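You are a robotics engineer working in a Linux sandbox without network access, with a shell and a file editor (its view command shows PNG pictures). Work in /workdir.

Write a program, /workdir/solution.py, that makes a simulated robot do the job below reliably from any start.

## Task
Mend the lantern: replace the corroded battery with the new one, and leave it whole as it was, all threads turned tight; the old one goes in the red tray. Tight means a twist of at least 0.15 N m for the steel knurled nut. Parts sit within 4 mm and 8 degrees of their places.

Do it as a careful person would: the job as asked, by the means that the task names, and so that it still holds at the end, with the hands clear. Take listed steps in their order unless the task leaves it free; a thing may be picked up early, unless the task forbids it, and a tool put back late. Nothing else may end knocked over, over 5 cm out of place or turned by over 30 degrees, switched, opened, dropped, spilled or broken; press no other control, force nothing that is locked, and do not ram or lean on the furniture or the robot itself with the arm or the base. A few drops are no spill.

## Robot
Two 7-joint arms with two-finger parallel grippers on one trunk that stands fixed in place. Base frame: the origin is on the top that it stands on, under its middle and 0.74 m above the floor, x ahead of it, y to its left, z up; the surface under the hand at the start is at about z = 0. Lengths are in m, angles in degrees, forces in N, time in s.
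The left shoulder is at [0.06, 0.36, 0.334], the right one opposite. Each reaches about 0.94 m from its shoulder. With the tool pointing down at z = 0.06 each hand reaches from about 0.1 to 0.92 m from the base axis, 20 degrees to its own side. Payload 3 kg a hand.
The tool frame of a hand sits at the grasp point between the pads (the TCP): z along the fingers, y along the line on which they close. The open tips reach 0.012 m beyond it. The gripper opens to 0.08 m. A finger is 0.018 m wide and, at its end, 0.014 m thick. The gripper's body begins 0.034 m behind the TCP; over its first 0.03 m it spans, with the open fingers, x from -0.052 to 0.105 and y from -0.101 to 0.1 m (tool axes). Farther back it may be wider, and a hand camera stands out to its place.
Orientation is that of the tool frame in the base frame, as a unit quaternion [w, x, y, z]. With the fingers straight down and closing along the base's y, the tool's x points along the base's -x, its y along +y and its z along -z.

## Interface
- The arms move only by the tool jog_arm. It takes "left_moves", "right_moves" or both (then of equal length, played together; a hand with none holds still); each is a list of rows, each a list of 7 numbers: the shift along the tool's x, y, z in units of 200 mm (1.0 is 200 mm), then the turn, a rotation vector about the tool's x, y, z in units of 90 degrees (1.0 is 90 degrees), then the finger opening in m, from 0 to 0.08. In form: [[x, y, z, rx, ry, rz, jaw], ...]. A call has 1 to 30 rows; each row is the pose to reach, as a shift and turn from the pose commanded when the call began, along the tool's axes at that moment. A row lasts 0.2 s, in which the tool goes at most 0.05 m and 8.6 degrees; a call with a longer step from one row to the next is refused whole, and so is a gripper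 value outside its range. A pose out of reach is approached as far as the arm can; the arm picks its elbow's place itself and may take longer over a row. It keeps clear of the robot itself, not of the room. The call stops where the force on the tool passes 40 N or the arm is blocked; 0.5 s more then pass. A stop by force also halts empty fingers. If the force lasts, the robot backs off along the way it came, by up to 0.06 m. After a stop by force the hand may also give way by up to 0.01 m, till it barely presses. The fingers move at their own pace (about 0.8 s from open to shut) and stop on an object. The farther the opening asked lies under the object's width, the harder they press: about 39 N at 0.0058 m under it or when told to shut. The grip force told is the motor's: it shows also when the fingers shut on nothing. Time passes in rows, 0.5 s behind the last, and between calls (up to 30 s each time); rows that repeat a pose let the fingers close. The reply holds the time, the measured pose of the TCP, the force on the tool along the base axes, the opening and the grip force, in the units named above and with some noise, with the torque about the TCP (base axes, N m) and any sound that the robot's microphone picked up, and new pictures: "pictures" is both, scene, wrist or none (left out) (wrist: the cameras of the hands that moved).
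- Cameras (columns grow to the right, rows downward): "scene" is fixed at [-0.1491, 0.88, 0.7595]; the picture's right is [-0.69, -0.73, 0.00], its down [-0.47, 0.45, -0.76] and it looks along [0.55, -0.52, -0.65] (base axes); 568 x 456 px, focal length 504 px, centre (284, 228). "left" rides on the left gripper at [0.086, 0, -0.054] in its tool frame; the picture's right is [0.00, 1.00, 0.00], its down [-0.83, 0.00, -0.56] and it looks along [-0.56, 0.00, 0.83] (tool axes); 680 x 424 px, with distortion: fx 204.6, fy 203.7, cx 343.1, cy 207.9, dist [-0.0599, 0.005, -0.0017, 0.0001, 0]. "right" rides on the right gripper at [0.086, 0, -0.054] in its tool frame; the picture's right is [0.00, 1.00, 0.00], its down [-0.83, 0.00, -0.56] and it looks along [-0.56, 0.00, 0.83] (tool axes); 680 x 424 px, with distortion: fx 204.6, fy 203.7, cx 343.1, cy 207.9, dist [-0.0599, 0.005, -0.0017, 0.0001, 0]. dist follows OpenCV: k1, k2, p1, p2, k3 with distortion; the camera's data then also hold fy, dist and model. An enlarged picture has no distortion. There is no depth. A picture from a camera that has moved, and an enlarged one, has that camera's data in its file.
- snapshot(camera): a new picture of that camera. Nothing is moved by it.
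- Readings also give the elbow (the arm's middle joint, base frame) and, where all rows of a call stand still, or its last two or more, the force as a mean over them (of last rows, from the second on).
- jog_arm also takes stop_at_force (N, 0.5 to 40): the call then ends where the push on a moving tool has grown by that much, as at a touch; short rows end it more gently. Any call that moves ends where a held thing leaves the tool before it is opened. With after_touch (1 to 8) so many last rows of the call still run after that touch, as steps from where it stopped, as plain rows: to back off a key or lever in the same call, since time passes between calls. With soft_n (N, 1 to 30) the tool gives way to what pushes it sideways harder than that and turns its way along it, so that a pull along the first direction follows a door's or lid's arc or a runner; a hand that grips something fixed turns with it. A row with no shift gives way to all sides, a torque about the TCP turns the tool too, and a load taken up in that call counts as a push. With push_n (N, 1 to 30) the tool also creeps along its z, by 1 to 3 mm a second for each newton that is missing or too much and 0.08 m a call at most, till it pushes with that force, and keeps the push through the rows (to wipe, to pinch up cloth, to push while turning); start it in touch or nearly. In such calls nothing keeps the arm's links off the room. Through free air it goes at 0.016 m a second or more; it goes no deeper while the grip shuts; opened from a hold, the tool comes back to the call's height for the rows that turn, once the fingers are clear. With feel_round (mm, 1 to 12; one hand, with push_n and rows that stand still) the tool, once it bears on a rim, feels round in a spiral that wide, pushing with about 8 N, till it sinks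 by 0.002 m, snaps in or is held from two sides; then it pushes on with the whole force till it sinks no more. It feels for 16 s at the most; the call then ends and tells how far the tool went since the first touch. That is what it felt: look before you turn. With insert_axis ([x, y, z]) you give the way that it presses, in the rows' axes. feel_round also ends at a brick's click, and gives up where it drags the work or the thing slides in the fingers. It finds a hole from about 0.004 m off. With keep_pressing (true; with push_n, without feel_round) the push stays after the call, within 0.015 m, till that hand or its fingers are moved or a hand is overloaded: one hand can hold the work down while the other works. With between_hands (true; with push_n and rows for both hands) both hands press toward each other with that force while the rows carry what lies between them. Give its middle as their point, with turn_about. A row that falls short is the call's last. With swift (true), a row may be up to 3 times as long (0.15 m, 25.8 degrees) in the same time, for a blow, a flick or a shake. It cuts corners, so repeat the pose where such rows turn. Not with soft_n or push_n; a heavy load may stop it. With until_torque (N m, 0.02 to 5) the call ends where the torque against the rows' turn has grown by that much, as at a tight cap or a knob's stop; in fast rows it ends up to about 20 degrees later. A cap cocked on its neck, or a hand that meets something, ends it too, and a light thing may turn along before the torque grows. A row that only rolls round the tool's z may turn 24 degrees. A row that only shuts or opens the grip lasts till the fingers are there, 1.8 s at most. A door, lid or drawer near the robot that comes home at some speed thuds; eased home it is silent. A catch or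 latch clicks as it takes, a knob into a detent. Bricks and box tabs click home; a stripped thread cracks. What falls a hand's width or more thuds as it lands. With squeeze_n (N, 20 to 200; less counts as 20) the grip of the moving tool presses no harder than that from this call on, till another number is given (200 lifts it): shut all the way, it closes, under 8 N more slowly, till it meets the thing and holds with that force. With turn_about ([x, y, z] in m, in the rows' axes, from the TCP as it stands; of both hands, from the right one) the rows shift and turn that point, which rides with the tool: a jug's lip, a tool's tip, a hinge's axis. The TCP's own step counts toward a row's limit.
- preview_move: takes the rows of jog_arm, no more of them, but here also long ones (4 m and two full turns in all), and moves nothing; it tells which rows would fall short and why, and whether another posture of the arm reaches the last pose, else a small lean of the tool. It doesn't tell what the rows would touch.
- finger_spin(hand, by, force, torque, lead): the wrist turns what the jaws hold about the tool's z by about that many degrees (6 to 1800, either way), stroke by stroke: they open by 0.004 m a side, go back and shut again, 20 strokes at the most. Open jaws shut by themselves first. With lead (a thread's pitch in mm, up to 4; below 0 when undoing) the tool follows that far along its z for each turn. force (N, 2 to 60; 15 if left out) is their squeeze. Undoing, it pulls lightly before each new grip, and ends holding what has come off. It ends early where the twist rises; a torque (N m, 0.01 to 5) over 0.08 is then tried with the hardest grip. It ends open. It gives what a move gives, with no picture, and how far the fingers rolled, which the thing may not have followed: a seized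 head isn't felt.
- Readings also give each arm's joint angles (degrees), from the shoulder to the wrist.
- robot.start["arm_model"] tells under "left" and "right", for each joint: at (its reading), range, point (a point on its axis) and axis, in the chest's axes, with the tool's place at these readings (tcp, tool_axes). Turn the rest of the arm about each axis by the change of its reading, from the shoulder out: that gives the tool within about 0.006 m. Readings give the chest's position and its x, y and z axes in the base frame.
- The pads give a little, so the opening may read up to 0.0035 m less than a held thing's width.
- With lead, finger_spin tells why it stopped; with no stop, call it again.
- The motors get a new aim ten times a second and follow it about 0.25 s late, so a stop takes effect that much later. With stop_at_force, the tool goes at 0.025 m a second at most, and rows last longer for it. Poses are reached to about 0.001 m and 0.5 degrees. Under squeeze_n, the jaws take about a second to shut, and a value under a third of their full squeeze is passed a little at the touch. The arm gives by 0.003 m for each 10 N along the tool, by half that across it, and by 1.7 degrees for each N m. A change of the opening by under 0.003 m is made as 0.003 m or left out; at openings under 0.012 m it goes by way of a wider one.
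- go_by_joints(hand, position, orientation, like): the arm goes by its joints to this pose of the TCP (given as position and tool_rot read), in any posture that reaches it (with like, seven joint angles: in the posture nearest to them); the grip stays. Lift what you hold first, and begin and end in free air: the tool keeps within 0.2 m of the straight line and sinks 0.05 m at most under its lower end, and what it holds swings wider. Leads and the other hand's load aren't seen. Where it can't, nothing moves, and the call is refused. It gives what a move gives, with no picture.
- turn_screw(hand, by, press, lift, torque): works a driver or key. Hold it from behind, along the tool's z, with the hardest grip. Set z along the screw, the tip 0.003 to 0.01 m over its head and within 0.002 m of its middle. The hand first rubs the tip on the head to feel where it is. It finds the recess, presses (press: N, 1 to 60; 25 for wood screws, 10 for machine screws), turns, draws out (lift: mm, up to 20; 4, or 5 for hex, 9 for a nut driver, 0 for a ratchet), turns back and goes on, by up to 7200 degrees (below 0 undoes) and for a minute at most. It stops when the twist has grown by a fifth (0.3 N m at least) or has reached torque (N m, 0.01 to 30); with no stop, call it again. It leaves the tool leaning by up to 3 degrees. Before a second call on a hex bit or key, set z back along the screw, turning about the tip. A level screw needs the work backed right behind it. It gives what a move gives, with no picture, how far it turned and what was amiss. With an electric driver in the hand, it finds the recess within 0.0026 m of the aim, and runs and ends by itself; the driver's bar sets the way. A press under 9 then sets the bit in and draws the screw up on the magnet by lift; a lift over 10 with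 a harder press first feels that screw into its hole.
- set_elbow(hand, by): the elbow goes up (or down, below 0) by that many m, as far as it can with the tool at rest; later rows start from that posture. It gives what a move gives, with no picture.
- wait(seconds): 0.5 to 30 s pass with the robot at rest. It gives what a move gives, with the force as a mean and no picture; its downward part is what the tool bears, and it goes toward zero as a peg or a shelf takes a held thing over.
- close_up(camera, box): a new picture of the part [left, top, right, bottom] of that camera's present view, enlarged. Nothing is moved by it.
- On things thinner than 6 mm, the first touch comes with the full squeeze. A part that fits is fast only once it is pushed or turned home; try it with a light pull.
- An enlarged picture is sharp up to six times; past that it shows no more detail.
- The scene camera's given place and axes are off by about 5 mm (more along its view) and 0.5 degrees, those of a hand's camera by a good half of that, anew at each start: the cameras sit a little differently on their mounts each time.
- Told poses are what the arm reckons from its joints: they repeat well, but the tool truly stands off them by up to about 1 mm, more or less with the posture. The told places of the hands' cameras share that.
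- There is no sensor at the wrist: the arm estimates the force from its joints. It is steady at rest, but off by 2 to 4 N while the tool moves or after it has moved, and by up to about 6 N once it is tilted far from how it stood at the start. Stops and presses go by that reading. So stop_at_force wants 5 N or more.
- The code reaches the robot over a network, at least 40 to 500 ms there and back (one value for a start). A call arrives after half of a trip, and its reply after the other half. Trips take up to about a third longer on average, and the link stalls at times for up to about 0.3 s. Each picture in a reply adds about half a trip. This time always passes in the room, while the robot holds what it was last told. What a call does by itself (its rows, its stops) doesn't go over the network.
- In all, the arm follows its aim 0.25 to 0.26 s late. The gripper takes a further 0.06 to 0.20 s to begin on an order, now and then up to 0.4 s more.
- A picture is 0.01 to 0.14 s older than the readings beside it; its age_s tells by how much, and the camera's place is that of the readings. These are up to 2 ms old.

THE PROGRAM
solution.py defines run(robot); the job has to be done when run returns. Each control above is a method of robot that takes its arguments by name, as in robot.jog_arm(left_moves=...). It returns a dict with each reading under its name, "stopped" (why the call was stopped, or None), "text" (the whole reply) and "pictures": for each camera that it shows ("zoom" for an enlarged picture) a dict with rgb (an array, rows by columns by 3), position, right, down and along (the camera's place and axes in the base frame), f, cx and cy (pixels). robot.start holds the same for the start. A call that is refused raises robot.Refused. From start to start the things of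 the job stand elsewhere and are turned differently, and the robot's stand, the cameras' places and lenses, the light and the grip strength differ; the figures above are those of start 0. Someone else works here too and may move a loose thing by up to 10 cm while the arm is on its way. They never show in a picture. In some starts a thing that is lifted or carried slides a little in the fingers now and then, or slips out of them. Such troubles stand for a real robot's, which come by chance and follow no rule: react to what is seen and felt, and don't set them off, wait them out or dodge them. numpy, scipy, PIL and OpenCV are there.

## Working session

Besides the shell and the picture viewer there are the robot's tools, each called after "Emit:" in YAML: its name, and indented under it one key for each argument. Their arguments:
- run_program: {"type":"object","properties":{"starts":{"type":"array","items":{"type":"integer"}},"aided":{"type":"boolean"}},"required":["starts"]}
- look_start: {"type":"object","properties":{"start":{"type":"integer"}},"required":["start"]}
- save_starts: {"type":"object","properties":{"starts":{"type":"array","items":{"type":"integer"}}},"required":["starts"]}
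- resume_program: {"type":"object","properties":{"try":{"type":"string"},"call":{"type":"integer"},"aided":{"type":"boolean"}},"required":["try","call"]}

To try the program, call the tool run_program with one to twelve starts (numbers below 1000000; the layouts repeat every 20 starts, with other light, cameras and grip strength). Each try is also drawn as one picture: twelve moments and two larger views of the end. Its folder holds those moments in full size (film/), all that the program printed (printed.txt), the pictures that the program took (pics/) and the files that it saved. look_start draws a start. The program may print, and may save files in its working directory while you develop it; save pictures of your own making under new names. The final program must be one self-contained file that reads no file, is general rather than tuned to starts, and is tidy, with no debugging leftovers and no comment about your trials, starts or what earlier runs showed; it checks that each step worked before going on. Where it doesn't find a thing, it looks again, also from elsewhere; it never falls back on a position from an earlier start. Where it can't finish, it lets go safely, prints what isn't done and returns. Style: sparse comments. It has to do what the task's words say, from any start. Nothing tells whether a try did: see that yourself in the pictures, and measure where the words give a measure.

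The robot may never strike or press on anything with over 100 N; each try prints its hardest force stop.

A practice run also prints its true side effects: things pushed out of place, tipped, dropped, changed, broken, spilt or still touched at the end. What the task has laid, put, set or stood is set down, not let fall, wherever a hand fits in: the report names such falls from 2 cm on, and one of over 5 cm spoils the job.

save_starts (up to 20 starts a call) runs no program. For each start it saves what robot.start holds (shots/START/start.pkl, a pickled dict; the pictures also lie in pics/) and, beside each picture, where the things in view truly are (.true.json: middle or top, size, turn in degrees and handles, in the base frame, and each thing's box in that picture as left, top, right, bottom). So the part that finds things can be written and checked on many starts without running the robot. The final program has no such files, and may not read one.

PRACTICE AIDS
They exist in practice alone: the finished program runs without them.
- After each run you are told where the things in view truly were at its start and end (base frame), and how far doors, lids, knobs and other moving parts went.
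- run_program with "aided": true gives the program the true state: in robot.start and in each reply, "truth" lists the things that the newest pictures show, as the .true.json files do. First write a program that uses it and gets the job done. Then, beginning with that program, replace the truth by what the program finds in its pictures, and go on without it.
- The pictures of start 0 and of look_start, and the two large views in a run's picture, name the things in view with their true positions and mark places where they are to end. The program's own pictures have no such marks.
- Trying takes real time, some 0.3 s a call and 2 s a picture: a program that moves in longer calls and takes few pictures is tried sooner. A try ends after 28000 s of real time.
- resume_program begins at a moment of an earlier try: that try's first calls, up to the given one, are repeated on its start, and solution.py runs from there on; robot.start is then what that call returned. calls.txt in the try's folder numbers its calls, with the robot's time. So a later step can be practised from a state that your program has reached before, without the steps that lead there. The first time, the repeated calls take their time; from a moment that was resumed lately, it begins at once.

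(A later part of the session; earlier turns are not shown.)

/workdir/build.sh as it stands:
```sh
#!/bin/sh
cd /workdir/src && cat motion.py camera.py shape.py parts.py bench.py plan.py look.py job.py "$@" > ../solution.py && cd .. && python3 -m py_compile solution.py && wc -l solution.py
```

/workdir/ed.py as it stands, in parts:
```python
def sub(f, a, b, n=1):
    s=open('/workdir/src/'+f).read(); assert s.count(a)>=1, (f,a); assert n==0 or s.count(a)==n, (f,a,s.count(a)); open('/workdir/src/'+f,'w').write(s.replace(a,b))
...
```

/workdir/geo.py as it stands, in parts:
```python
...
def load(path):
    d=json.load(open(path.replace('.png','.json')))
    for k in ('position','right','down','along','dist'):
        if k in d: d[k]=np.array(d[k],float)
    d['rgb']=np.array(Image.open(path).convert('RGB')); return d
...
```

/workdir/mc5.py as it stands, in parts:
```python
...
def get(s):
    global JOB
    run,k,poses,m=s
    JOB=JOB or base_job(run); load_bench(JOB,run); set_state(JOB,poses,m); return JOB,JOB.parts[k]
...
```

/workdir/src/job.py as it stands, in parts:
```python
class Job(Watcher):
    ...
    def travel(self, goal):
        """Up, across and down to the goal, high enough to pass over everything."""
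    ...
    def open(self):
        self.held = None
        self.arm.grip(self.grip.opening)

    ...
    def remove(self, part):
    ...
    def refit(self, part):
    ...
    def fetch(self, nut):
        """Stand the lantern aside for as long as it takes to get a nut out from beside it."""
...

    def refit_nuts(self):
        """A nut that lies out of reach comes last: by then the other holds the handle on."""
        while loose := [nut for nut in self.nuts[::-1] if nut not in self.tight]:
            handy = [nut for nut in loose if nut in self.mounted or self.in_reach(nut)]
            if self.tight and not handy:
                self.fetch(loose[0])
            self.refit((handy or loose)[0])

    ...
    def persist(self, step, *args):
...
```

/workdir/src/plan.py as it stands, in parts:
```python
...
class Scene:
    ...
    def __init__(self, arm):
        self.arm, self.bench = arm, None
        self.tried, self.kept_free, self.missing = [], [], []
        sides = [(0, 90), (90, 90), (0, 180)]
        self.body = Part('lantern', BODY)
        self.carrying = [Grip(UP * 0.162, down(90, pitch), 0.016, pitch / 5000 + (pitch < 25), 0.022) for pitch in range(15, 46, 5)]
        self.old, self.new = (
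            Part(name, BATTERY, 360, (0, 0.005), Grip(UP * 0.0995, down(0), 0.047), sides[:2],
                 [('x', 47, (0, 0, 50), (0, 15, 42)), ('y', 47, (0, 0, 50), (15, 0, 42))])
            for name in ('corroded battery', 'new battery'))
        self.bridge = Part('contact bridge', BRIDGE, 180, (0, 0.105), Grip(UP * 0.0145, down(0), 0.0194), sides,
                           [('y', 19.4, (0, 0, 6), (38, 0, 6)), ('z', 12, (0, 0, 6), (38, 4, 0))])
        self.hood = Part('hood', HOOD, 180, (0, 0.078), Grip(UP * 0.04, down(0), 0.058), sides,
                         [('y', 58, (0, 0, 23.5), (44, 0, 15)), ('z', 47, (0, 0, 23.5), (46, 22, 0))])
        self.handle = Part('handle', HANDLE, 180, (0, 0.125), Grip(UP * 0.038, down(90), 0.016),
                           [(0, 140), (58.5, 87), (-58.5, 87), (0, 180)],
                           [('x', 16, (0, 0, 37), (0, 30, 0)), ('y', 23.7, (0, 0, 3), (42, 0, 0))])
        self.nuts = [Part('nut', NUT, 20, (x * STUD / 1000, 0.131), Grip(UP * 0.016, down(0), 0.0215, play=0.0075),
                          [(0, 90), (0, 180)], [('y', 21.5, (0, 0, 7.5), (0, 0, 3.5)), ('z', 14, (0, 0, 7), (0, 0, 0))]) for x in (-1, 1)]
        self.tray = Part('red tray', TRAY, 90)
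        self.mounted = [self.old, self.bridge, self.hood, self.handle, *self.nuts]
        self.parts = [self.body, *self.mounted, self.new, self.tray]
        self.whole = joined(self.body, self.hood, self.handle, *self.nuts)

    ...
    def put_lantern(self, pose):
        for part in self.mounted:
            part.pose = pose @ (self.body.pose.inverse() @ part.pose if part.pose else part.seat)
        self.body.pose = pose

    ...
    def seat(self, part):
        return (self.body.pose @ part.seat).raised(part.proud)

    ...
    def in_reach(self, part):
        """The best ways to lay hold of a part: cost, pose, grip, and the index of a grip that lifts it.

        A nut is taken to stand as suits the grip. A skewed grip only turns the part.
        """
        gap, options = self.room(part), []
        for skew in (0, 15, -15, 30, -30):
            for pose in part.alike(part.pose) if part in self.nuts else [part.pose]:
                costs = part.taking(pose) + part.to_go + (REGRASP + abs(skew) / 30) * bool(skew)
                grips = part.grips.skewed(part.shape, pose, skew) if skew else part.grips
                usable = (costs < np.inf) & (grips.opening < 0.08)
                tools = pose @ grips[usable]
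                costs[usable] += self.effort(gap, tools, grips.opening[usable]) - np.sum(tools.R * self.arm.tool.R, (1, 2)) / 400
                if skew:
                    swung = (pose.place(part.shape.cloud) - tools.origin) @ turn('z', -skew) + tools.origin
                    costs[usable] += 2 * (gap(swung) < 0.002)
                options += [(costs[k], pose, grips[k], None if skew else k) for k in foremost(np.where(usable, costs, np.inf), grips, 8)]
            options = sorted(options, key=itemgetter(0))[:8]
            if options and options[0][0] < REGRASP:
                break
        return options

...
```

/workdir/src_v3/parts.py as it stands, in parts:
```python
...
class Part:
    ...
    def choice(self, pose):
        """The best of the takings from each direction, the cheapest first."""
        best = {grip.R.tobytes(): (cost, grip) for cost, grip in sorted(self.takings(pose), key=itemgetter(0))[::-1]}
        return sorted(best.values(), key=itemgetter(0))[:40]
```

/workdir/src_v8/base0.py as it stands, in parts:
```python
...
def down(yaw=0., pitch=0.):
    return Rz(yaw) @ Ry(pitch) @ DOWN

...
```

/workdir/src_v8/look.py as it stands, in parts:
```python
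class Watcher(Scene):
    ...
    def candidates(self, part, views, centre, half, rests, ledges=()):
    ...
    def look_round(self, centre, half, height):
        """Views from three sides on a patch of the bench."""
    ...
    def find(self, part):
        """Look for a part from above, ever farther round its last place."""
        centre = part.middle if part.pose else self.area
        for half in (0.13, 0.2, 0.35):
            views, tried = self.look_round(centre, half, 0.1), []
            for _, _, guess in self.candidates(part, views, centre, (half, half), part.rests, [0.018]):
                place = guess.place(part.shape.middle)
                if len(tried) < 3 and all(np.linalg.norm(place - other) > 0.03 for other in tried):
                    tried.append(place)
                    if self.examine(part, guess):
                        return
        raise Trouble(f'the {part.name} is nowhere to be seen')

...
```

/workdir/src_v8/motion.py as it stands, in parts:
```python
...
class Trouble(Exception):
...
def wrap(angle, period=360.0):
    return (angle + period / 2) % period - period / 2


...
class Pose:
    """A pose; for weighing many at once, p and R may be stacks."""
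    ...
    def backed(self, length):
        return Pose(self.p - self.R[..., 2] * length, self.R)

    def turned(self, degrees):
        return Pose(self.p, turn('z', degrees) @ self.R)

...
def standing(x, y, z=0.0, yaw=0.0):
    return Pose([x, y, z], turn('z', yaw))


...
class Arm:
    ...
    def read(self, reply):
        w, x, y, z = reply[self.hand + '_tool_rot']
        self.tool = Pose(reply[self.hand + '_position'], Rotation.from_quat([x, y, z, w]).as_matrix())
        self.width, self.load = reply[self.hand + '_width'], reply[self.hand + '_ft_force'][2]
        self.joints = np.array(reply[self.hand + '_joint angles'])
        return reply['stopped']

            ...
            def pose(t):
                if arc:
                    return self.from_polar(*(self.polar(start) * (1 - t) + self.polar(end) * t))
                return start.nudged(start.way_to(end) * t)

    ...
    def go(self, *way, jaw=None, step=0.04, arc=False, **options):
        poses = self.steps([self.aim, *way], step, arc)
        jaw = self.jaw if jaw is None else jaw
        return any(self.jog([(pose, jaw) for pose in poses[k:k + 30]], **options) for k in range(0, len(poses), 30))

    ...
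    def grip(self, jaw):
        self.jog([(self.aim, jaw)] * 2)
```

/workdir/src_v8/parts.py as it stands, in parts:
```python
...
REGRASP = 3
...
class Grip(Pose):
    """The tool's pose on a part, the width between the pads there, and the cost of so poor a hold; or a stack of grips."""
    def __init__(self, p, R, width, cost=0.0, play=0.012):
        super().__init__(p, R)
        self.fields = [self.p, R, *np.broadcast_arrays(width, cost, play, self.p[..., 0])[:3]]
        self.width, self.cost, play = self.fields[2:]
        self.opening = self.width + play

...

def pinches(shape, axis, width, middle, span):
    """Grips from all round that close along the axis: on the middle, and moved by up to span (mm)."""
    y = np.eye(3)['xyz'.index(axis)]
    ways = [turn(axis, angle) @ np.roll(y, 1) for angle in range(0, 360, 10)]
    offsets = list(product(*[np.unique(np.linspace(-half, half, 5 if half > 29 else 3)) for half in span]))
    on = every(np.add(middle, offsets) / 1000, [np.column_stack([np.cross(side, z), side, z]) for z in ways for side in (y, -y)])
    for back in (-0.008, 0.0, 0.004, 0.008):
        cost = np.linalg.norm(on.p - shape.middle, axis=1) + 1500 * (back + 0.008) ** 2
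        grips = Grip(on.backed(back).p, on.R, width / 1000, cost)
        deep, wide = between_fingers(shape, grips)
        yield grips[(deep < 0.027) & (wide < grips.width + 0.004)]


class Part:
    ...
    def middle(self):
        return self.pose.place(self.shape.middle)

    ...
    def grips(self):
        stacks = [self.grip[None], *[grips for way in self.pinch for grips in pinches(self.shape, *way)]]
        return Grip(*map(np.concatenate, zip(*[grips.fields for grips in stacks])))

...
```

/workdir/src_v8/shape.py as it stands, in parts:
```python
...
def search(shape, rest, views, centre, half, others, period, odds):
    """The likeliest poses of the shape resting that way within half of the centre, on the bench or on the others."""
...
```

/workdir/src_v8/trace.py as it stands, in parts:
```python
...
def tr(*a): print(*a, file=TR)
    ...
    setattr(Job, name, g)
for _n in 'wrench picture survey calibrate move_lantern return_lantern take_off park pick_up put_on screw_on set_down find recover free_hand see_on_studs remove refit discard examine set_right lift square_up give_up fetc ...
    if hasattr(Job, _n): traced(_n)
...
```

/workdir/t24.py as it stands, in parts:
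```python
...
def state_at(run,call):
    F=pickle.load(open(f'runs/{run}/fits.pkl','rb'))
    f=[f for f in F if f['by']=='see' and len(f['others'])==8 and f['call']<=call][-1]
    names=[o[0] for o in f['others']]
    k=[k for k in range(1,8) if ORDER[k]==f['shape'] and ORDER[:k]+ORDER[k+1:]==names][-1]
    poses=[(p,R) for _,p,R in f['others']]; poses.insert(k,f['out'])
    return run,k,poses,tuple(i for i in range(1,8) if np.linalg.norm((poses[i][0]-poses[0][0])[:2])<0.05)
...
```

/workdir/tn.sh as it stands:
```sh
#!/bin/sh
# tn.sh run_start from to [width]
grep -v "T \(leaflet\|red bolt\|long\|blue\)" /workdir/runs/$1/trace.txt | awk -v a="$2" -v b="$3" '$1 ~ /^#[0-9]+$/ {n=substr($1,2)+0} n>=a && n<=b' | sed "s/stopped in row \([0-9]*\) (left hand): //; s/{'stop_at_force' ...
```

View /workdir/runs/043_start230/film.png

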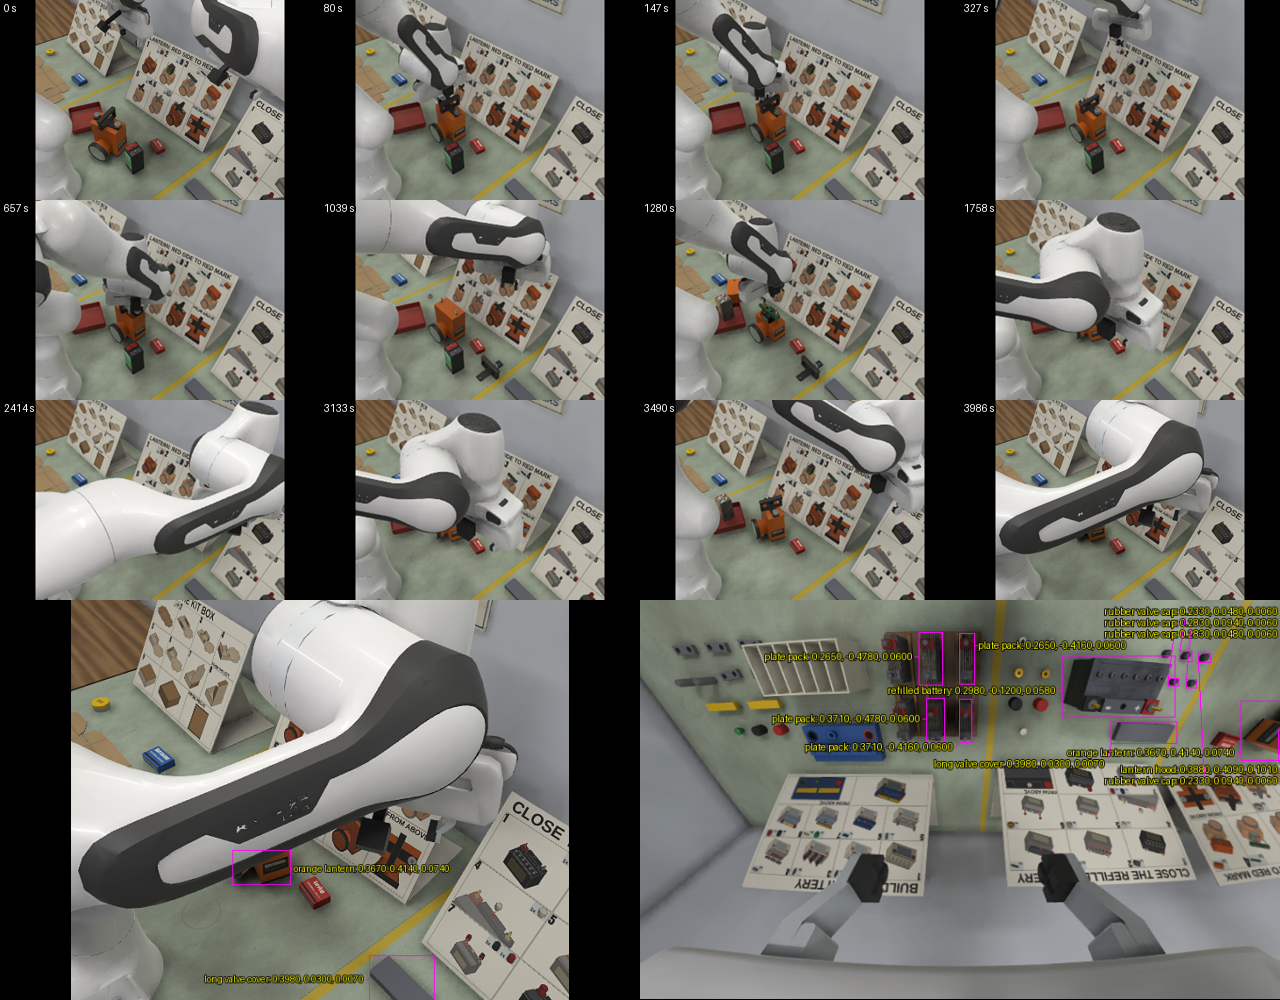

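```bash
cd /workdir && ./tn.sh 043_start230 200 620 170 | grep -v "^  #\|fit_lantern\|WRENCH\|EXAMINE" | grep -v "cands nut half 0.025 [0-9.]*s \[0\.[01]" | head -130
```

```text
    cands nut half 0.025 0.8s [0.31 0.75 r0 [386 428 138]] [0.21 0.52 r1 [388 430 142]] [0.18 0.48 r1 [386 429 142]] [0.15 0.36 r2 [385 430 138]]
REMOVE nut t564
    cands nut half 0.025 1.0s [0.37 0.79 r0 [385 428 138]] [0.24 0.50 r1 [383 430 142]] [0.17 0.36 r2 [385 430 138]] [0.15 0.37 r1 [385 429 142]]
REMOVE nut t582
TAKE_OFF nut t582
    fit NUT see [0.3855 0.3672 0.131 ] yaw -87.6 tilt 0.0 moved [0.1 0.  0. ] -1.5 share 0.83 
    parking [0.42 0.63 0.  ] rest 0 tip 0 lean 0 cz 0.0 effort 0.00 0.7s
SET_DOWN t727
    fit NUT see [0.4199 0.6301 0.    ] yaw -19.4 tilt 0.0 moved [-0.1  0.1  0. ] 0.6 share 0.95 
    cands nut half 0.025 1.6s [0.35 0.75 r0 [383 429 138]] [0.25 0.50 r1 [382 431 142]] [0.18 0.37 r1 [383 431 142]] [0.17 0.37 r1 [384 431 142]]
REMOVE handle t765
TAKE_OFF handle t765
    fit HANDLE see [0.3801 0.4116 0.125 ] yaw -85.9 tilt 0.0 moved [0.1 0.  0. ] 0.2 share 0.98 
    parking [0.38 0.18 0.  ] rest 0 tip 0 lean 0 cz 0.0 effort 0.00 0.5s
SET_DOWN t781
    fit HANDLE see [0.3793 0.1794 0.    ] yaw 179.9 tilt 0.0 moved [-0.7 -0.6  0. ] -0.1 share 0.95 
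!! Trouble the nut is not where it was
RECOVER t810
FREE_HAND t810
LOOK_ON_LANTERN nut t818
SEE_ON_STUDS nut t824
    fit NUT see_on_studs [0.377  0.4543 0.1391] yaw -86.0 tilt 0.1 moved [ 0.  -0.1  2.1] -0.0 share 0.11 
    cands lantern half 0.025 1.1s [0.59 0.77 r0 [357 410  73]] [0.23 0.43 r0 [358 398  73]] [0.21 0.41 r0 [356 422  73]] [0.10 0.19 r0 [361 421  73]]
FIND nut t836
    cands nut half 0.13 4.6s [0.19 0.41 r1 [495 413  11]] [0.17 0.36 r0 [480 514   7]] [0.16 0.36 r2 [497 413   7]] [0.15 0.34 r2 [503 312  25]]
    cands nut half 0.2 6.0s [0.19 0.42 r2 [497 413   7]] [0.19 0.46 r0 [502 310  25]] [0.18 0.39 r2 [479 516   7]] [0.18 0.46 r1 [498 414  11]]
    cands nut half 0.35 9.5s [0.41 0.65 r0 [397 175  13]] [0.32 0.51 r2 [397 175  13]] [0.28 0.57 r1 [396 175  17]] [0.25 0.58 r1 [396 175  17]]
    cands nut half 0.025 0.8s [0.52 0.71 r0 [396 175  13]] [0.24 0.35 r1 [398 173  17]] [0.22 0.31 r1 [398 176  17]] [0.20 0.35 r1 [394 176  17]]
REMOVE handle t1050
SET_RIGHT handle t1050
    grip plain [ 0.  0. 38.] w 0.0160 lean 0 effort 1.00 0.0s
REMOVE hood t1050
TAKE_OFF hood t1050
    fit HOOD see [0.3799 0.4112 0.078 ] yaw -85.9 tilt 0.0 moved [ 0.1 -0.1  0. ] 0.2 share 0.84 
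    parking [0.38 0.69 0.  ] rest 0 tip 0 lean 0 cz 0.0 effort 0.03 0.4s
SET_DOWN t1068
    fit HOOD see [0.3797 0.6903 0.    ] yaw -120.2 tilt 0.0 moved [-0.3  0.3  0. ] -0.2 share 0.94 
REMOVE contact bridge t1086
TAKE_OFF contact bridge t1086
    fit BRIDGE see [0.38   0.4115 0.105 ] yaw -85.9 tilt 0.0 moved [ 0.2 -0.2  0. ] 0.3 share 0.95 
    parking [0.13 0.67 0.  ] rest 0 tip 0 lean 0 cz 0.0 effort 0.06 0.8s
SET_DOWN t1100
    fit BRIDGE see [0.1299 0.6699 0.    ] yaw 40.1 tilt 0.0 moved [-0.1 -0.1  0. ] 0.1 share 0.99 
DISCARD corroded battery t1118
TAKE_OFF corroded battery t1118
    fit BATTERY see [0.3799 0.4115 0.005 ] yaw -85.4 tilt 0.0 moved [ 0.4 -0.3  0. ] 0.9 share 0.82 
SET_DOWN t1138
    fit TRAY see [0.274  0.5687 0.    ] yaw 70.5 tilt 0.0 moved [-1.4  0.9  0. ] 0.0 share 0.82 
    fit BATTERY see [0.2824 0.586  0.004 ] yaw -89.9 tilt 0.0 moved [ 0.3 -0.6  0. ] 0.1 share 0.97 
REFIT new battery t1154
PICK_UP new battery t1154
SET_RIGHT new battery t1154
    grip regrasp [ 0. -3. 84.] w 0.0470 lean 20 effort 0.00 1.0s
    parking [0.4  0.54 0.  ] rest 0 tip 0 lean 20 cz 0.0 effort 0.00 1.0s
LIFT new battery t1154
    fit BATTERY see [0.2969 0.268  0.    ] yaw -93.5 tilt 0.0 moved [ 0.8 -0.1  0. ] -0.2 share 1.00 
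SET_DOWN t1169
    fit BATTERY see [0.3996 0.5395 0.    ] yaw -60.2 tilt 0.0 moved [-0.4 -0.5  0. ] -0.2 share 0.97 
    cands new battery half 0.025 1.9s [0.38 0.62 r0 [399 539  52]] [0.14 0.27 r1 [401 523  23]] [0.10 0.23 r1 [389 546  23]] [0.10 0.25 r2 [402 523  23]]
    grip plain [  0.   0. 100.] w 0.0470 lean 0 effort 0.01 0.1s
LIFT new battery t1202
    fit BATTERY see [0.3993 0.5391 0.    ] yaw -60.0 tilt 0.0 moved [ 0.4 -0.2  0. ] 0.6 share 0.99 
    fit BATTERY sight [0.3992 0.5392 0.    ] yaw -60.3 tilt 0.2 moved [0.3 0.5 0.2] -0.3 share 0.97 
PUT_ON new battery t1218
    fit BATTERY see_hold [0.3827 0.367  0.1616] yaw -86.4 tilt 0.4 moved [ 0.   0.  -0.1] 0.0 share 0.93 
    slide [0.  0.  0.1]
    fit BATTERY see [0.3791 0.4111 0.005 ] yaw -85.8 tilt 0.0 moved [-0.4 -0.8  0. ] 0.1 share 0.96 
REFIT contact bridge t1243
PICK_UP contact bridge t1243
SET_RIGHT contact bridge t1243
    grip plain [ 0.  0. 14.] w 0.0194 lean 0 effort 0.06 0.1s
LIFT contact bridge t1243
    fit BRIDGE see [0.1294 0.6699 0.    ] yaw 40.1 tilt 0.0 moved [-0.5  0.1  0. ] 0.0 share 0.99 
    fit BRIDGE sight [0.1295 0.6699 0.0001] yaw 40.1 tilt 0.1 moved [0.2 0.2 0.3] -0.1 share 0.98 
PUT_ON contact bridge t1262
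    fit BRIDGE see_hold [0.3823 0.3669 0.1627] yaw -85.8 tilt 0.4 moved [ 0.   0.  -0.2] 0.0 share 0.88 
    slide [ 0.  -0.   0.2]
    fit BRIDGE see [0.3796 0.4122 0.105 ] yaw -85.8 tilt 0.0 moved [0.1 0.3 0. ] -0.0 share 0.93 
REFIT hood t1280
PICK_UP hood t1280
SET_RIGHT hood t1280
    grip plain [ 0.  0. 40.] w 0.0580 lean 0 effort 0.03 0.1s
LIFT hood t1280
    fit HOOD see [0.38   0.6902 0.    ] yaw -120.2 tilt 0.0 moved [ 0.4 -0.1  0. ] 0.0 share 1.00 
    fit HOOD sight [0.3795 0.6903 0.0002] yaw -120.3 tilt 0.3 moved [ 0.3 -0.1  0.1] 0.0 share 0.98 
PUT_ON hood t1297
    fit HOOD see_hold [0.3833 0.3671 0.1617] yaw -85.8 tilt 0.5 moved [ 0.   0.  -0.1] 0.0 share 0.97 
    slide [ 0.  -0.   0.1]
    fit HOOD see [0.3792 0.4129 0.078 ] yaw -85.5 tilt 0.0 moved [-0.1  0.4  0. ] 0.0 share 0.96 
REFIT handle t1316
PICK_UP handle t1316
SET_RIGHT handle t1316
    grip plain [ 0.  0. 38.] w 0.0160 lean 0 effort 1.00 0.1s
LIFT handle t1316
    fit HANDLE see [0.3794 0.1794 0.    ] yaw 179.8 tilt 0.0 moved [0.1 0.  0. ] -0.1 share 0.98 
    fit HANDLE sight [0.3783 0.1799 0.0002] yaw 179.7 tilt 0.0 moved [-0.   0.2 -0.1] -0.1 share 0.99 
PUT_ON handle t1331
    fit HANDLE see_hold [0.4239 0.416  0.1608] yaw -85.9 tilt 0.3 moved [ 0.   0.  -0.2] 0.0 share 0.81 
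    slide [-0.   0.   0.2]
    fit HANDLE see [0.3798 0.4127 0.125 ] yaw -85.8 tilt 0.0 moved [0.3 0.1 0. ] -0.3 share 0.93 
REFIT nut t1346
PICK_UP nut t1346
SET_RIGHT nut t1346
    grip plain [ 0.  0. 16.] w 0.0215 lean 0 effort 0.00 0.1s
LIFT nut t1346
    fit NUT see [0.4201 0.6302 0.    ] yaw -4.2 tilt 0.0 moved [0.2 0.2 0. ] 15.3 share 0.93 
    fit NUT sight [ 0.4207  0.63   -0.0003] yaw -23.9 tilt 0.3 moved [ 0.7 -0.2 -0.5] 0.1 share 0.89 
PUT_ON nut t1363
    fit NUT see_hold [0.3831 0.3683 0.1833] yaw -85.1 tilt 0.4 moved [ 0.   0.  -0.2] 0.0 share 0.90 
    slide [-0.   0.   0.2]
    fit NUT see_hold [0.3826 0.3689 0.149 ] yaw -85.6 tilt 0.1 moved [0.  0.  0.1] 0.0 share 0.87 
    slide [-0.   0.  -0.1]
SCREW_ON nut t1381
    fit NUT see [0.3769 0.3672 0.131 ] yaw -106.8 tilt 0.0 moved [ 0.2 -0.3  0. ] -1.6 share 0.83 
REFIT nut t1523
PICK_UP nut t1523
SET_RIGHT nut t1523
    grip regrasp [ 0.  0. 16.] w 0.0215 lean 0 effort 0.00 3.5s
    parking [0.35 0.23 0.  ] rest 0 tip 0 lean 0 cz 0.0 effort 0.00 3.5s
LIFT nut t1523
    fit NUT see [0.3859 0.168  0.006 ] yaw -106.3 tilt 0.0 moved [-10.3  -7.1   0. ] 5.8 share 0.08 
!! Trouble the nut is not where it was
RECOVER t1532
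FREE_HAND t1532
FIND nut t1536
    cands nut half 0.13 5.4s [0.19 0.42 r1 [385 100  11]] [0.16 0.35 r0 [385  96   7]] [0.15 0.36 r2 [495  84   7]] [0.14 0.35 r0 [495  80   7]]
```

```bash
cd /workdir && cat > t40.py <<'EOF'
from t24 import *
import glob,re,os,sys
rng=np.random.default_rng(0)
res={}
for d in ['runs/043_start%d'%k for k in (230,231,232,236,258)]+['runs/042_start%d'%k for k in (221,222,229)]:
    run=d[5:]
    F=pickle.load(open(d+'/fits.pkl','rb'))
    first=[f for f in F if f['by']=='see' and len(f['others'])==8][0]
    job,part=get(state_at(run,first['call']))
    base=job.body.pose
    for name,rest,y,z in (('up',0,0,0.131),('down',2,0,0.131),('side',1,0,0.131),('hood',0,0.0225,0.125)):
        for x in (12,15,17,19,22,26):
            job.mounted=[job.old,job.bridge,job.hood,job.handle,*job.nuts]
            job.put_lantern(Pose(base.p+[*rng.uniform(-.003,.003,2),0],base.R).turned(rng.uniform(-15,5)))
            for n in job.nuts: n.pose=job.seat(n)
            nut=job.nuts[0]; job.mounted.remove(nut)
            nut.pose=job.body.pose@standing(-x/1000,y*rng.choice([-1,1]),z,rng.uniform(0,360))@nut.rests[rest]
            t=time.process_time(); o=job.in_reach(nut); t=time.process_time()-t
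            res.setdefault((name,x),[]).append('%4.1f%s'%(o[0][0],'k' if o[0][3] is None else ' ') if o else '  -  ')
for k,v in res.items(): print(k,*v)
print(t)
EOF
./build.sh && python3 t40.py > a.out; python3 - <<'EOF'
from ed import *
sub('plan.py',"('y', 21.5, (0, 0, 7.5), (0, 0, 3.5)), ('z', 14, (0, 0, 7), (0, 0, 0))","('y', 21.5, (0, 0, 7.5), (6, 0, 3.5)), ('z', 14, (0, 0, 7), (6, 0, 0))")
EOF
./build.sh && python3 t40.py > b.out; paste a.out b.out
```

```text
1648 solution.py
1648 solution.py
Still running in the background as job /tmp/bash_jobs.1000/53ceee30df3f (pid 8095).
```

```bash
cd /workdir && cat a.out; ps aux | grep t40 | head -3
```

```text
('up', 12)   -     -     -     -     -     -     -     -  
('up', 15)   -     -     -     -     -     -     -     -  
('up', 17)   -     -     -     -     -     -     -     -  
('up', 19)   -     -     -     -     -     -     -     -  
('up', 22)  9.0  13.0   9.0  11.8k 14.6k  9.0  18.5k  9.0 
('up', 26)  3.9   9.1   9.0   9.1   9.0   9.2   9.1   9.1 
('down', 12)   -     -     -     -     -     -     -     -  
('down', 15)   -     -     -     -     -     -     -     -  
('down', 17)   -     -     -     -     -     -     -     -  
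('down', 19) 16.9  21.8k   -     -     -   16.9    -     -  
('down', 22) 15.3  16.9  16.9  20.8k 22.9k 16.9  16.9  21.8k
('down', 26) 15.3  15.3  13.5  15.3  15.3  15.3  15.3  15.3 
('side', 12)   -     -     -     -     -     -     -     -  
('side', 15)   -     -     -     -     -     -     -     -  
('side', 17)   -     -     -     -     -     -     -     -  
('side', 19) 19.7k   -     -     -     -     -     -     -  
('side', 22)   -   19.4k 11.0  19.4k 19.9k 22.1k   -     -  
('side', 26) 13.9  11.9k 19.9k 19.9k 19.9k 19.9k  5.7   8.8 
('hood', 12)   -     -     -     -     -     -     -     -  
('hood', 15)   -     -     -     -     -     -     -     -  
('hood', 17)   -     -     -     -     -     -     -     -  
('hood', 19)   -     -     -     -     -     -     -     -  
('hood', 22)   -     -     -     -     -     -     -     -  
('hood', 26)   -     -     -     -     -     -     -     -  
0.883997633000007
agent     8131  0.0  0.0   4320  2648 ?        S    04:47   0:00 grep t40
```

```bash
cd /workdir && cat b.out
```

```text
('up', 12)   -     -   15.3k 15.2k   -     -     -     -  
('up', 15)  9.1    -   14.6k 14.6k   -     -   14.6k   -  
('up', 17)   -    9.0   9.0   9.0  13.0   9.1  14.6k 13.0 
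('up', 19)  9.0   9.1   9.1   4.1   9.0   9.1   9.0   4.1 
('up', 22)  3.9   9.1   3.9   9.0   9.1   3.9   9.0   3.9 
('up', 26)  3.7   3.9   4.0   3.9   3.7   3.9   3.9   3.9 
('down', 12)   -     -     -     -     -     -     -     -  
('down', 15) 20.7k 24.1k 16.7    -     -     -   22.7k   -  
('down', 17) 15.2  21.7k 18.6  22.7k 15.2  15.0  15.2  16.7 
('down', 19) 13.5  15.2  16.7  15.2  15.2  15.0  13.5  22.5k
('down', 22) 13.3  13.3  13.3  15.0  15.5  13.5  13.5  13.5 
('down', 26) 13.3  13.3  13.1  13.3  13.3  13.3  13.3  13.3 
('side', 12)   -     -     -     -     -     -   20.2k   -  
('side', 15)   -     -     -     -     -     -     -     -  
('side', 17)   -   20.4k   -   15.1  20.2k 20.2k 19.7k 20.4k
('side', 19) 17.7k 13.9  13.8  19.5k 13.7    -     -     -  
('side', 22) 16.8k 13.7  10.5  14.1k 17.7k 19.0k 16.0k 14.2 
('side', 26)  8.6  10.7k 17.1k 16.9k 14.3k 14.4k  5.2   5.9 
('hood', 12)   -   15.2k 15.3k   -     -     -   15.2k 15.6k
('hood', 15)   -     -     -     -     -     -     -     -  
('hood', 17)   -     -     -     -     -     -     -     -  
('hood', 19)   -     -     -     -     -     -     -     -  
('hood', 22)   -     -     -     -     -     -     -     -  
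('hood', 26)   -     -     -   14.8k   -     -     -     -  
2.4958252300000368
```

```bash
cd /workdir && cat > t41.py <<'EOF'
import glob,re,numpy as np
n=0
for d in sorted(glob.glob('runs/0*_start*')):
    try: L=open(d+'/trace.txt').read().split('\n')
    except: continue
    lan=None;last=None;cur='';pend=None;tool=None
    for l in L:
        m=re.search(r'fit_lantern \[([^]]*)\] yaw (\S+)',l)
        if m: lan=np.array(m[1].split(),float),np.radians(float(m[2]))
        if l.startswith(('TAKE_OFF','PICK_UP','LIFT','PUT_ON')): cur=l.split()[1]
        m=re.search(r'^  #(\d+).*(\[[^]]*\]) yaw',l)
        if m: tool=np.array(eval(m[2]));call=m[1]
        def loc(p):
            c,s=np.cos(lan[1]),np.sin(lan[1]); q=p-lan[0]; return (1000*np.array([c*q[0]+s*q[1],-s*q[0]+c*q[1],q[2]])).round().astype(int)
        if cur=='nut' and (l.startswith('DROP') or (l.startswith('  #') and 'held thing left' in l)):
            if pend: print(pend,'?')
            pend='%s #%s %s at %s'%(d[5:],call,'exp' if l.startswith('DROP') else 'NAT',loc(tool)) if np.abs(loc(tool)[:2]).max()<90 or not l.startswith('DROP') else None
        m=re.search(r'cands nut half 0.025 \S+ \[(\S+) (\S+) (r\d) \[([^]]*)\]',l)
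        if pend and m and float(m[2])>0.45: print(pend,'->',m[3],loc(np.array(m[4].split(),float)/1000)); pend=None
        if pend and 'see_on_studs' in l and float(l.split()[-1])>0.45: print(pend,'-> stud'); pend=None
    if pend: print(pend,'?')
EOF
python3 t41.py | cut -c1-100
```

```text
020_start11 #355 NAT at [268  23 178] ?
020_start6 #81 NAT at [-162   94   56] ?
025_start134 #89 exp at [-43   0 178] ?
025_start135 #89 exp at [-43   0 178] -> r1 [ 32 101  11]
025_start137 #149 exp at [ 43   0 178] -> r1 [-65  53  11]
027_start132 #90 exp at [-42   0 178] -> r0 [-217  -76   11]
027_start132 #162 exp at [ 43   0 178] ?
027_start133 #150 exp at [ 42   0 179] -> r0 [-210  -27    7]
027_start135 #152 exp at [ 43   0 178] -> r1 [74 61 11]
027_start137 #150 exp at [ 43   0 178] -> r2 [-48  92   7]
028_start144 #152 NAT at [230 -11 105] -> r0 [229 -12   7]
028_start150 #152 NAT at [-214   64   56] -> r1 [-217   46   11]
028_start150 #175 NAT at [-220   42   38] -> r0 [-218   71    7]
029_start152 #90 exp at [-43   1 178] -> r0 [-201  -78   11]
029_start153 #150 NAT at [ 43   0 178] -> stud
029_start153 #166 exp at [ 43   0 179] ?
029_start153 #167 NAT at [-14  52 212] -> r0 [ 16  25 132]
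029_start154 #90 exp at [-43  -1 178] -> r0 [-88   0   7]
029_start155 #150 exp at [ 43   0 178] -> r1 [ 284 -212   11]
029_start158 #90 exp at [-43   0 178] -> r0 [-203   59    7]
029_start159 #90 exp at [-43   0 178] -> r0 [ 88 -15   7]
031_start163 #152 NAT at [-187  116   77] -> r0 [-188  118    7]
031_start167 #151 NAT at [230  59 182] -> r0 [235  54   7]
035_start174 #509 exp at [ 43  -1 200] -> stud
035_start174 #651 exp at [-44   1 200] -> stud
035_start175 #372 exp at [ 42   0 201] -> stud
035_start175 #512 exp at [-43  -1 201] -> stud
035_start176 #314 exp at [ 43   0 200] -> stud
035_start176 #472 exp at [-43   1 200] -> stud
036_start179 #334 NAT at [-216  115   92] -> r0 [-215  117    7]
036_start195 #151 NAT at [214 -46 191] -> r0 [156 -88   7]
037_start195 #514 NAT at [198  -4  36] -> r0 [197  -2   7]
037_start204 #150 NAT at [ 43   0 178] -> stud
043_start230 #92 NAT at [ 40  18 208] -> r0 [-18   5 138]
043_start231 #93 NAT at [176 -45 192] -> r0 [177 -45   7]
```

```bash
cd /workdir && python3 - <<'EOF'
from ed import *
sub('plan.py',"""                          [(0, 90), (0, 180)], [('y', 21.5, (0, 0, 7.5), (6, 0, 3.5)), ('z', 14, (0, 0, 7), (6, 0, 0))]) for x in (-1, 1)]""",
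"""                          [(0, 90), (0, 180)], [('y', 21.5, (0, 0, 7.5), (0, 0, 3.5), 6), ('z', 14, (0, 0, 7), (0, 0, 0), 6)])
                     for x in (-1, 1)]""")
sub('parts.py','''def pinches(shape, axis, width, middle, span):
    """Grips from all round that close along the axis: on the middle, and moved by up to span (mm)."""''','''def pinches(shape, play, axis, width, middle, span, aside=0):
    """Grips from all round that close along the axis: on the middle, moved by up to span, and aside on the pads (mm)."""''')
sub('parts.py',"""    for back in (-0.008, 0.0, 0.004, 0.008):
        cost = np.linalg.norm(on.p - shape.middle, axis=1) + 1500 * (back + 0.008) ** 2
        grips = Grip(on.backed(back).p, on.R, width / 1000, cost)
""","""    for across, back in product(sorted({0, -aside, aside}), (-0.008, 0.0, 0.004, 0.008)):
        cost = np.linalg.norm(on.p - shape.middle, axis=1) + 1500 * (back + 0.008) ** 2 + abs(across) / 20
        grips = Grip((on @ Pose([across / 1000, 0, -back])).p, on.R, width / 1000, cost, play)
""")
sub('parts.py',"""        self.width, self.cost, play = self.fields[2:]
        self.opening = self.width + play""","""        self.width, self.cost, self.play = self.fields[2:]
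        self.opening = self.width + self.play""")
sub('parts.py',"pinches(self.shape, *way)","pinches(self.shape, self.grip.play, *way)")
sub('look.py','''        """Look for a part from above, ever farther round its last place."""
        centre = part.middle if part.pose else self.area
        for half in (0.13, 0.2, 0.35):
            views, tried = self.look_round(centre, half, 0.1), []
            for _, _, guess in self.candidates(part, views, centre, (half, half), part.rests, [0.018]):
                place = guess.place(part.shape.middle)
                if len(tried) < 3 and all(np.linalg.norm(place - other) > 0.03 for other in tried):
                    tried.append(place)
''','''        """Look for a part from above: ever farther round its last place, and round the lantern."""
        last, lantern = (thing.middle if thing.pose else self.area for thing in (part, self.body))
        tried = []
        for centre, half in ((last, 0.13), (last, 0.2), (last, 0.35), (lantern, 0.13)):
            views, before = self.look_round(centre, half, 0.1), len(tried)
            for _, _, guess in self.candidates(part, views, centre, (half, half), part.rests, [0.018]):
                place, count = guess.place(part.shape.middle), len(tried) - before
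                if count == 0 or count < 3 and all(np.linalg.norm(place - other) > 0.03 for other in tried):
                    tried.append(place)
''')
sub('job.py','''    def refit_nuts(self):
        """A nut that lies out of reach comes last: by then the other holds the handle on."""
''','''    def bare_hood(self):
        """Take the handle off again, for a nut that has fallen beside it."""
        while self.tight:
            self.persist(self.remove, self.tight.pop())
        self.persist(self.remove, self.handle)

    def refit_nuts(self):
        """A nut that lies out of reach comes last: by then the other holds the handle on."""
''')
sub('job.py','''            if self.tight and not handy:
                self.fetch(loose[0])
''','''            if any(nut.middle[2] > 0.1 for nut in loose if nut not in handy):
                self.bare_hood()
            elif self.tight and not handy:
                self.fetch(loose[0])
            if self.handle not in self.mounted:
                self.refit(self.handle)
''')
EOF
./build.sh && sed -i "s/for x in (12,15,17,19,22,26)/for x in (15,17,18,19,22)/; s/(230,231,232,236,258)/(230,231,236,258)/; s/(221,222,229)/(221,229)/" t40.py && timeout 560 python3 t40.py
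```

```text
1660 solution.py
('up', 15)   -     -    9.4    -   14.8k 15.0k
('up', 17)  9.4   9.4   9.5  14.8k 15.0k  9.4 
('up', 18)   -   14.9k  9.4   9.4   9.5   9.4 
('up', 19)  9.3   9.3   9.4   9.3   9.3   9.3 
('up', 22)  4.2   4.2   4.2   9.4   4.2   4.3 
('down', 15) 16.2    -     -     -     -   24.5k
('down', 17) 15.6  24.5k 19.0  21.7k 19.0  21.6k
('down', 18) 21.1k 24.5k 15.6  19.0  19.0  19.0 
('down', 19) 19.0  24.5k 22.2k 15.6  19.1  19.0 
('down', 22) 13.8  13.8  15.3  19.0  19.0  13.9 
('side', 15)   -     -     -     -   17.3k   -  
('side', 17) 19.5k   -   19.7k 20.0k 16.8k 14.2 
('side', 18) 14.2  12.8k  6.2    -     -   20.2k
('side', 19) 20.2k 14.9k 19.7k  6.0  19.7k 15.1k
('side', 22) 14.4k 20.2k 14.9k 11.3   9.1  14.2 
('hood', 15)   -     -     -     -     -     -  
('hood', 17)   -     -     -     -     -     -  
('hood', 18)   -     -     -     -     -     -  
('hood', 19)   -     -     -     -     -     -  
('hood', 22)   -     -     -     -     -     -  
2.7171134949999782
```

```bash
cd /workdir && python3 - <<'EOF'
from ed import *
sub('plan.py',"""            if options and options[0][0] < REGRASP:
                break""","""            if options and options[0][0] < REGRASP or part in self.nuts and abs(part.pose.R[2, 2]) > 0.99:
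                break""")
EOF
cat > src/x12.py <<'EOF'


QUIET = True
RNG = np.random.default_rng()
DONE = []
def _leave(self, x, y, z):
    part = self.held; DONE.append(part)
    side = np.sign(x); want = self.body.pose.yaw + (0 if side > 0 else 180)
    flip = abs(wrap(want + 45)) > 90
    R = down(want + 180, -20) if flip else down(want, 20)
    def at(x, z): return Pose(self.body.pose.place([x, y, z + 0.007]) - R[:, 2] * 0.009, R)
    self.travel(at(x + side * 0.006, 0.19))
    self.arm.go(at(x + side * 0.006, z), step=0.004, stop_at_force=7)
    self.arm.go(at(x, z), step=0.002, stop_at_force=7)
    tr('DROP', part.name, np.array([x, y, z]))
    self.arm.grip(self.grip.opening)
    self.arm.go(self.arm.aim.backed(0.08), step=0.01)
    self.arm.grip(0.0)
    raise Trouble('slip')
def _case(self): return int(self.home.p[1] > 0.39)
_sd = Job.set_down
def _sd2(self, release, rest):
    if self.held is self.nuts[0] and not DONE and _case(self):
        _leave(self, -0.017, 0.002, 0.134)
    return _sd(self, release, rest)
Job.set_down = _sd2
_po = Job.put_on
def _po2(self, part):
    if part in self.nuts and not hasattr(part, 'once'):
        part.once = True
        if _case(self):
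            if part is self.nuts[1]: _leave(self, 0.02, 0.023, 0.135)
        elif part is self.nuts[1]: _leave(self, 0.017, -0.002, 0.134)
        else: _leave(self, -0.02, -0.023, 0.135)
    return _po(self, part)
Job.put_on = _po2
EOF
sed -i "s/ look_on_lantern'.split/ look_on_lantern bare_hood'.split/" src/trace.py; ./build.sh trace.py x12.py
```

```text
1800 solution.py
```

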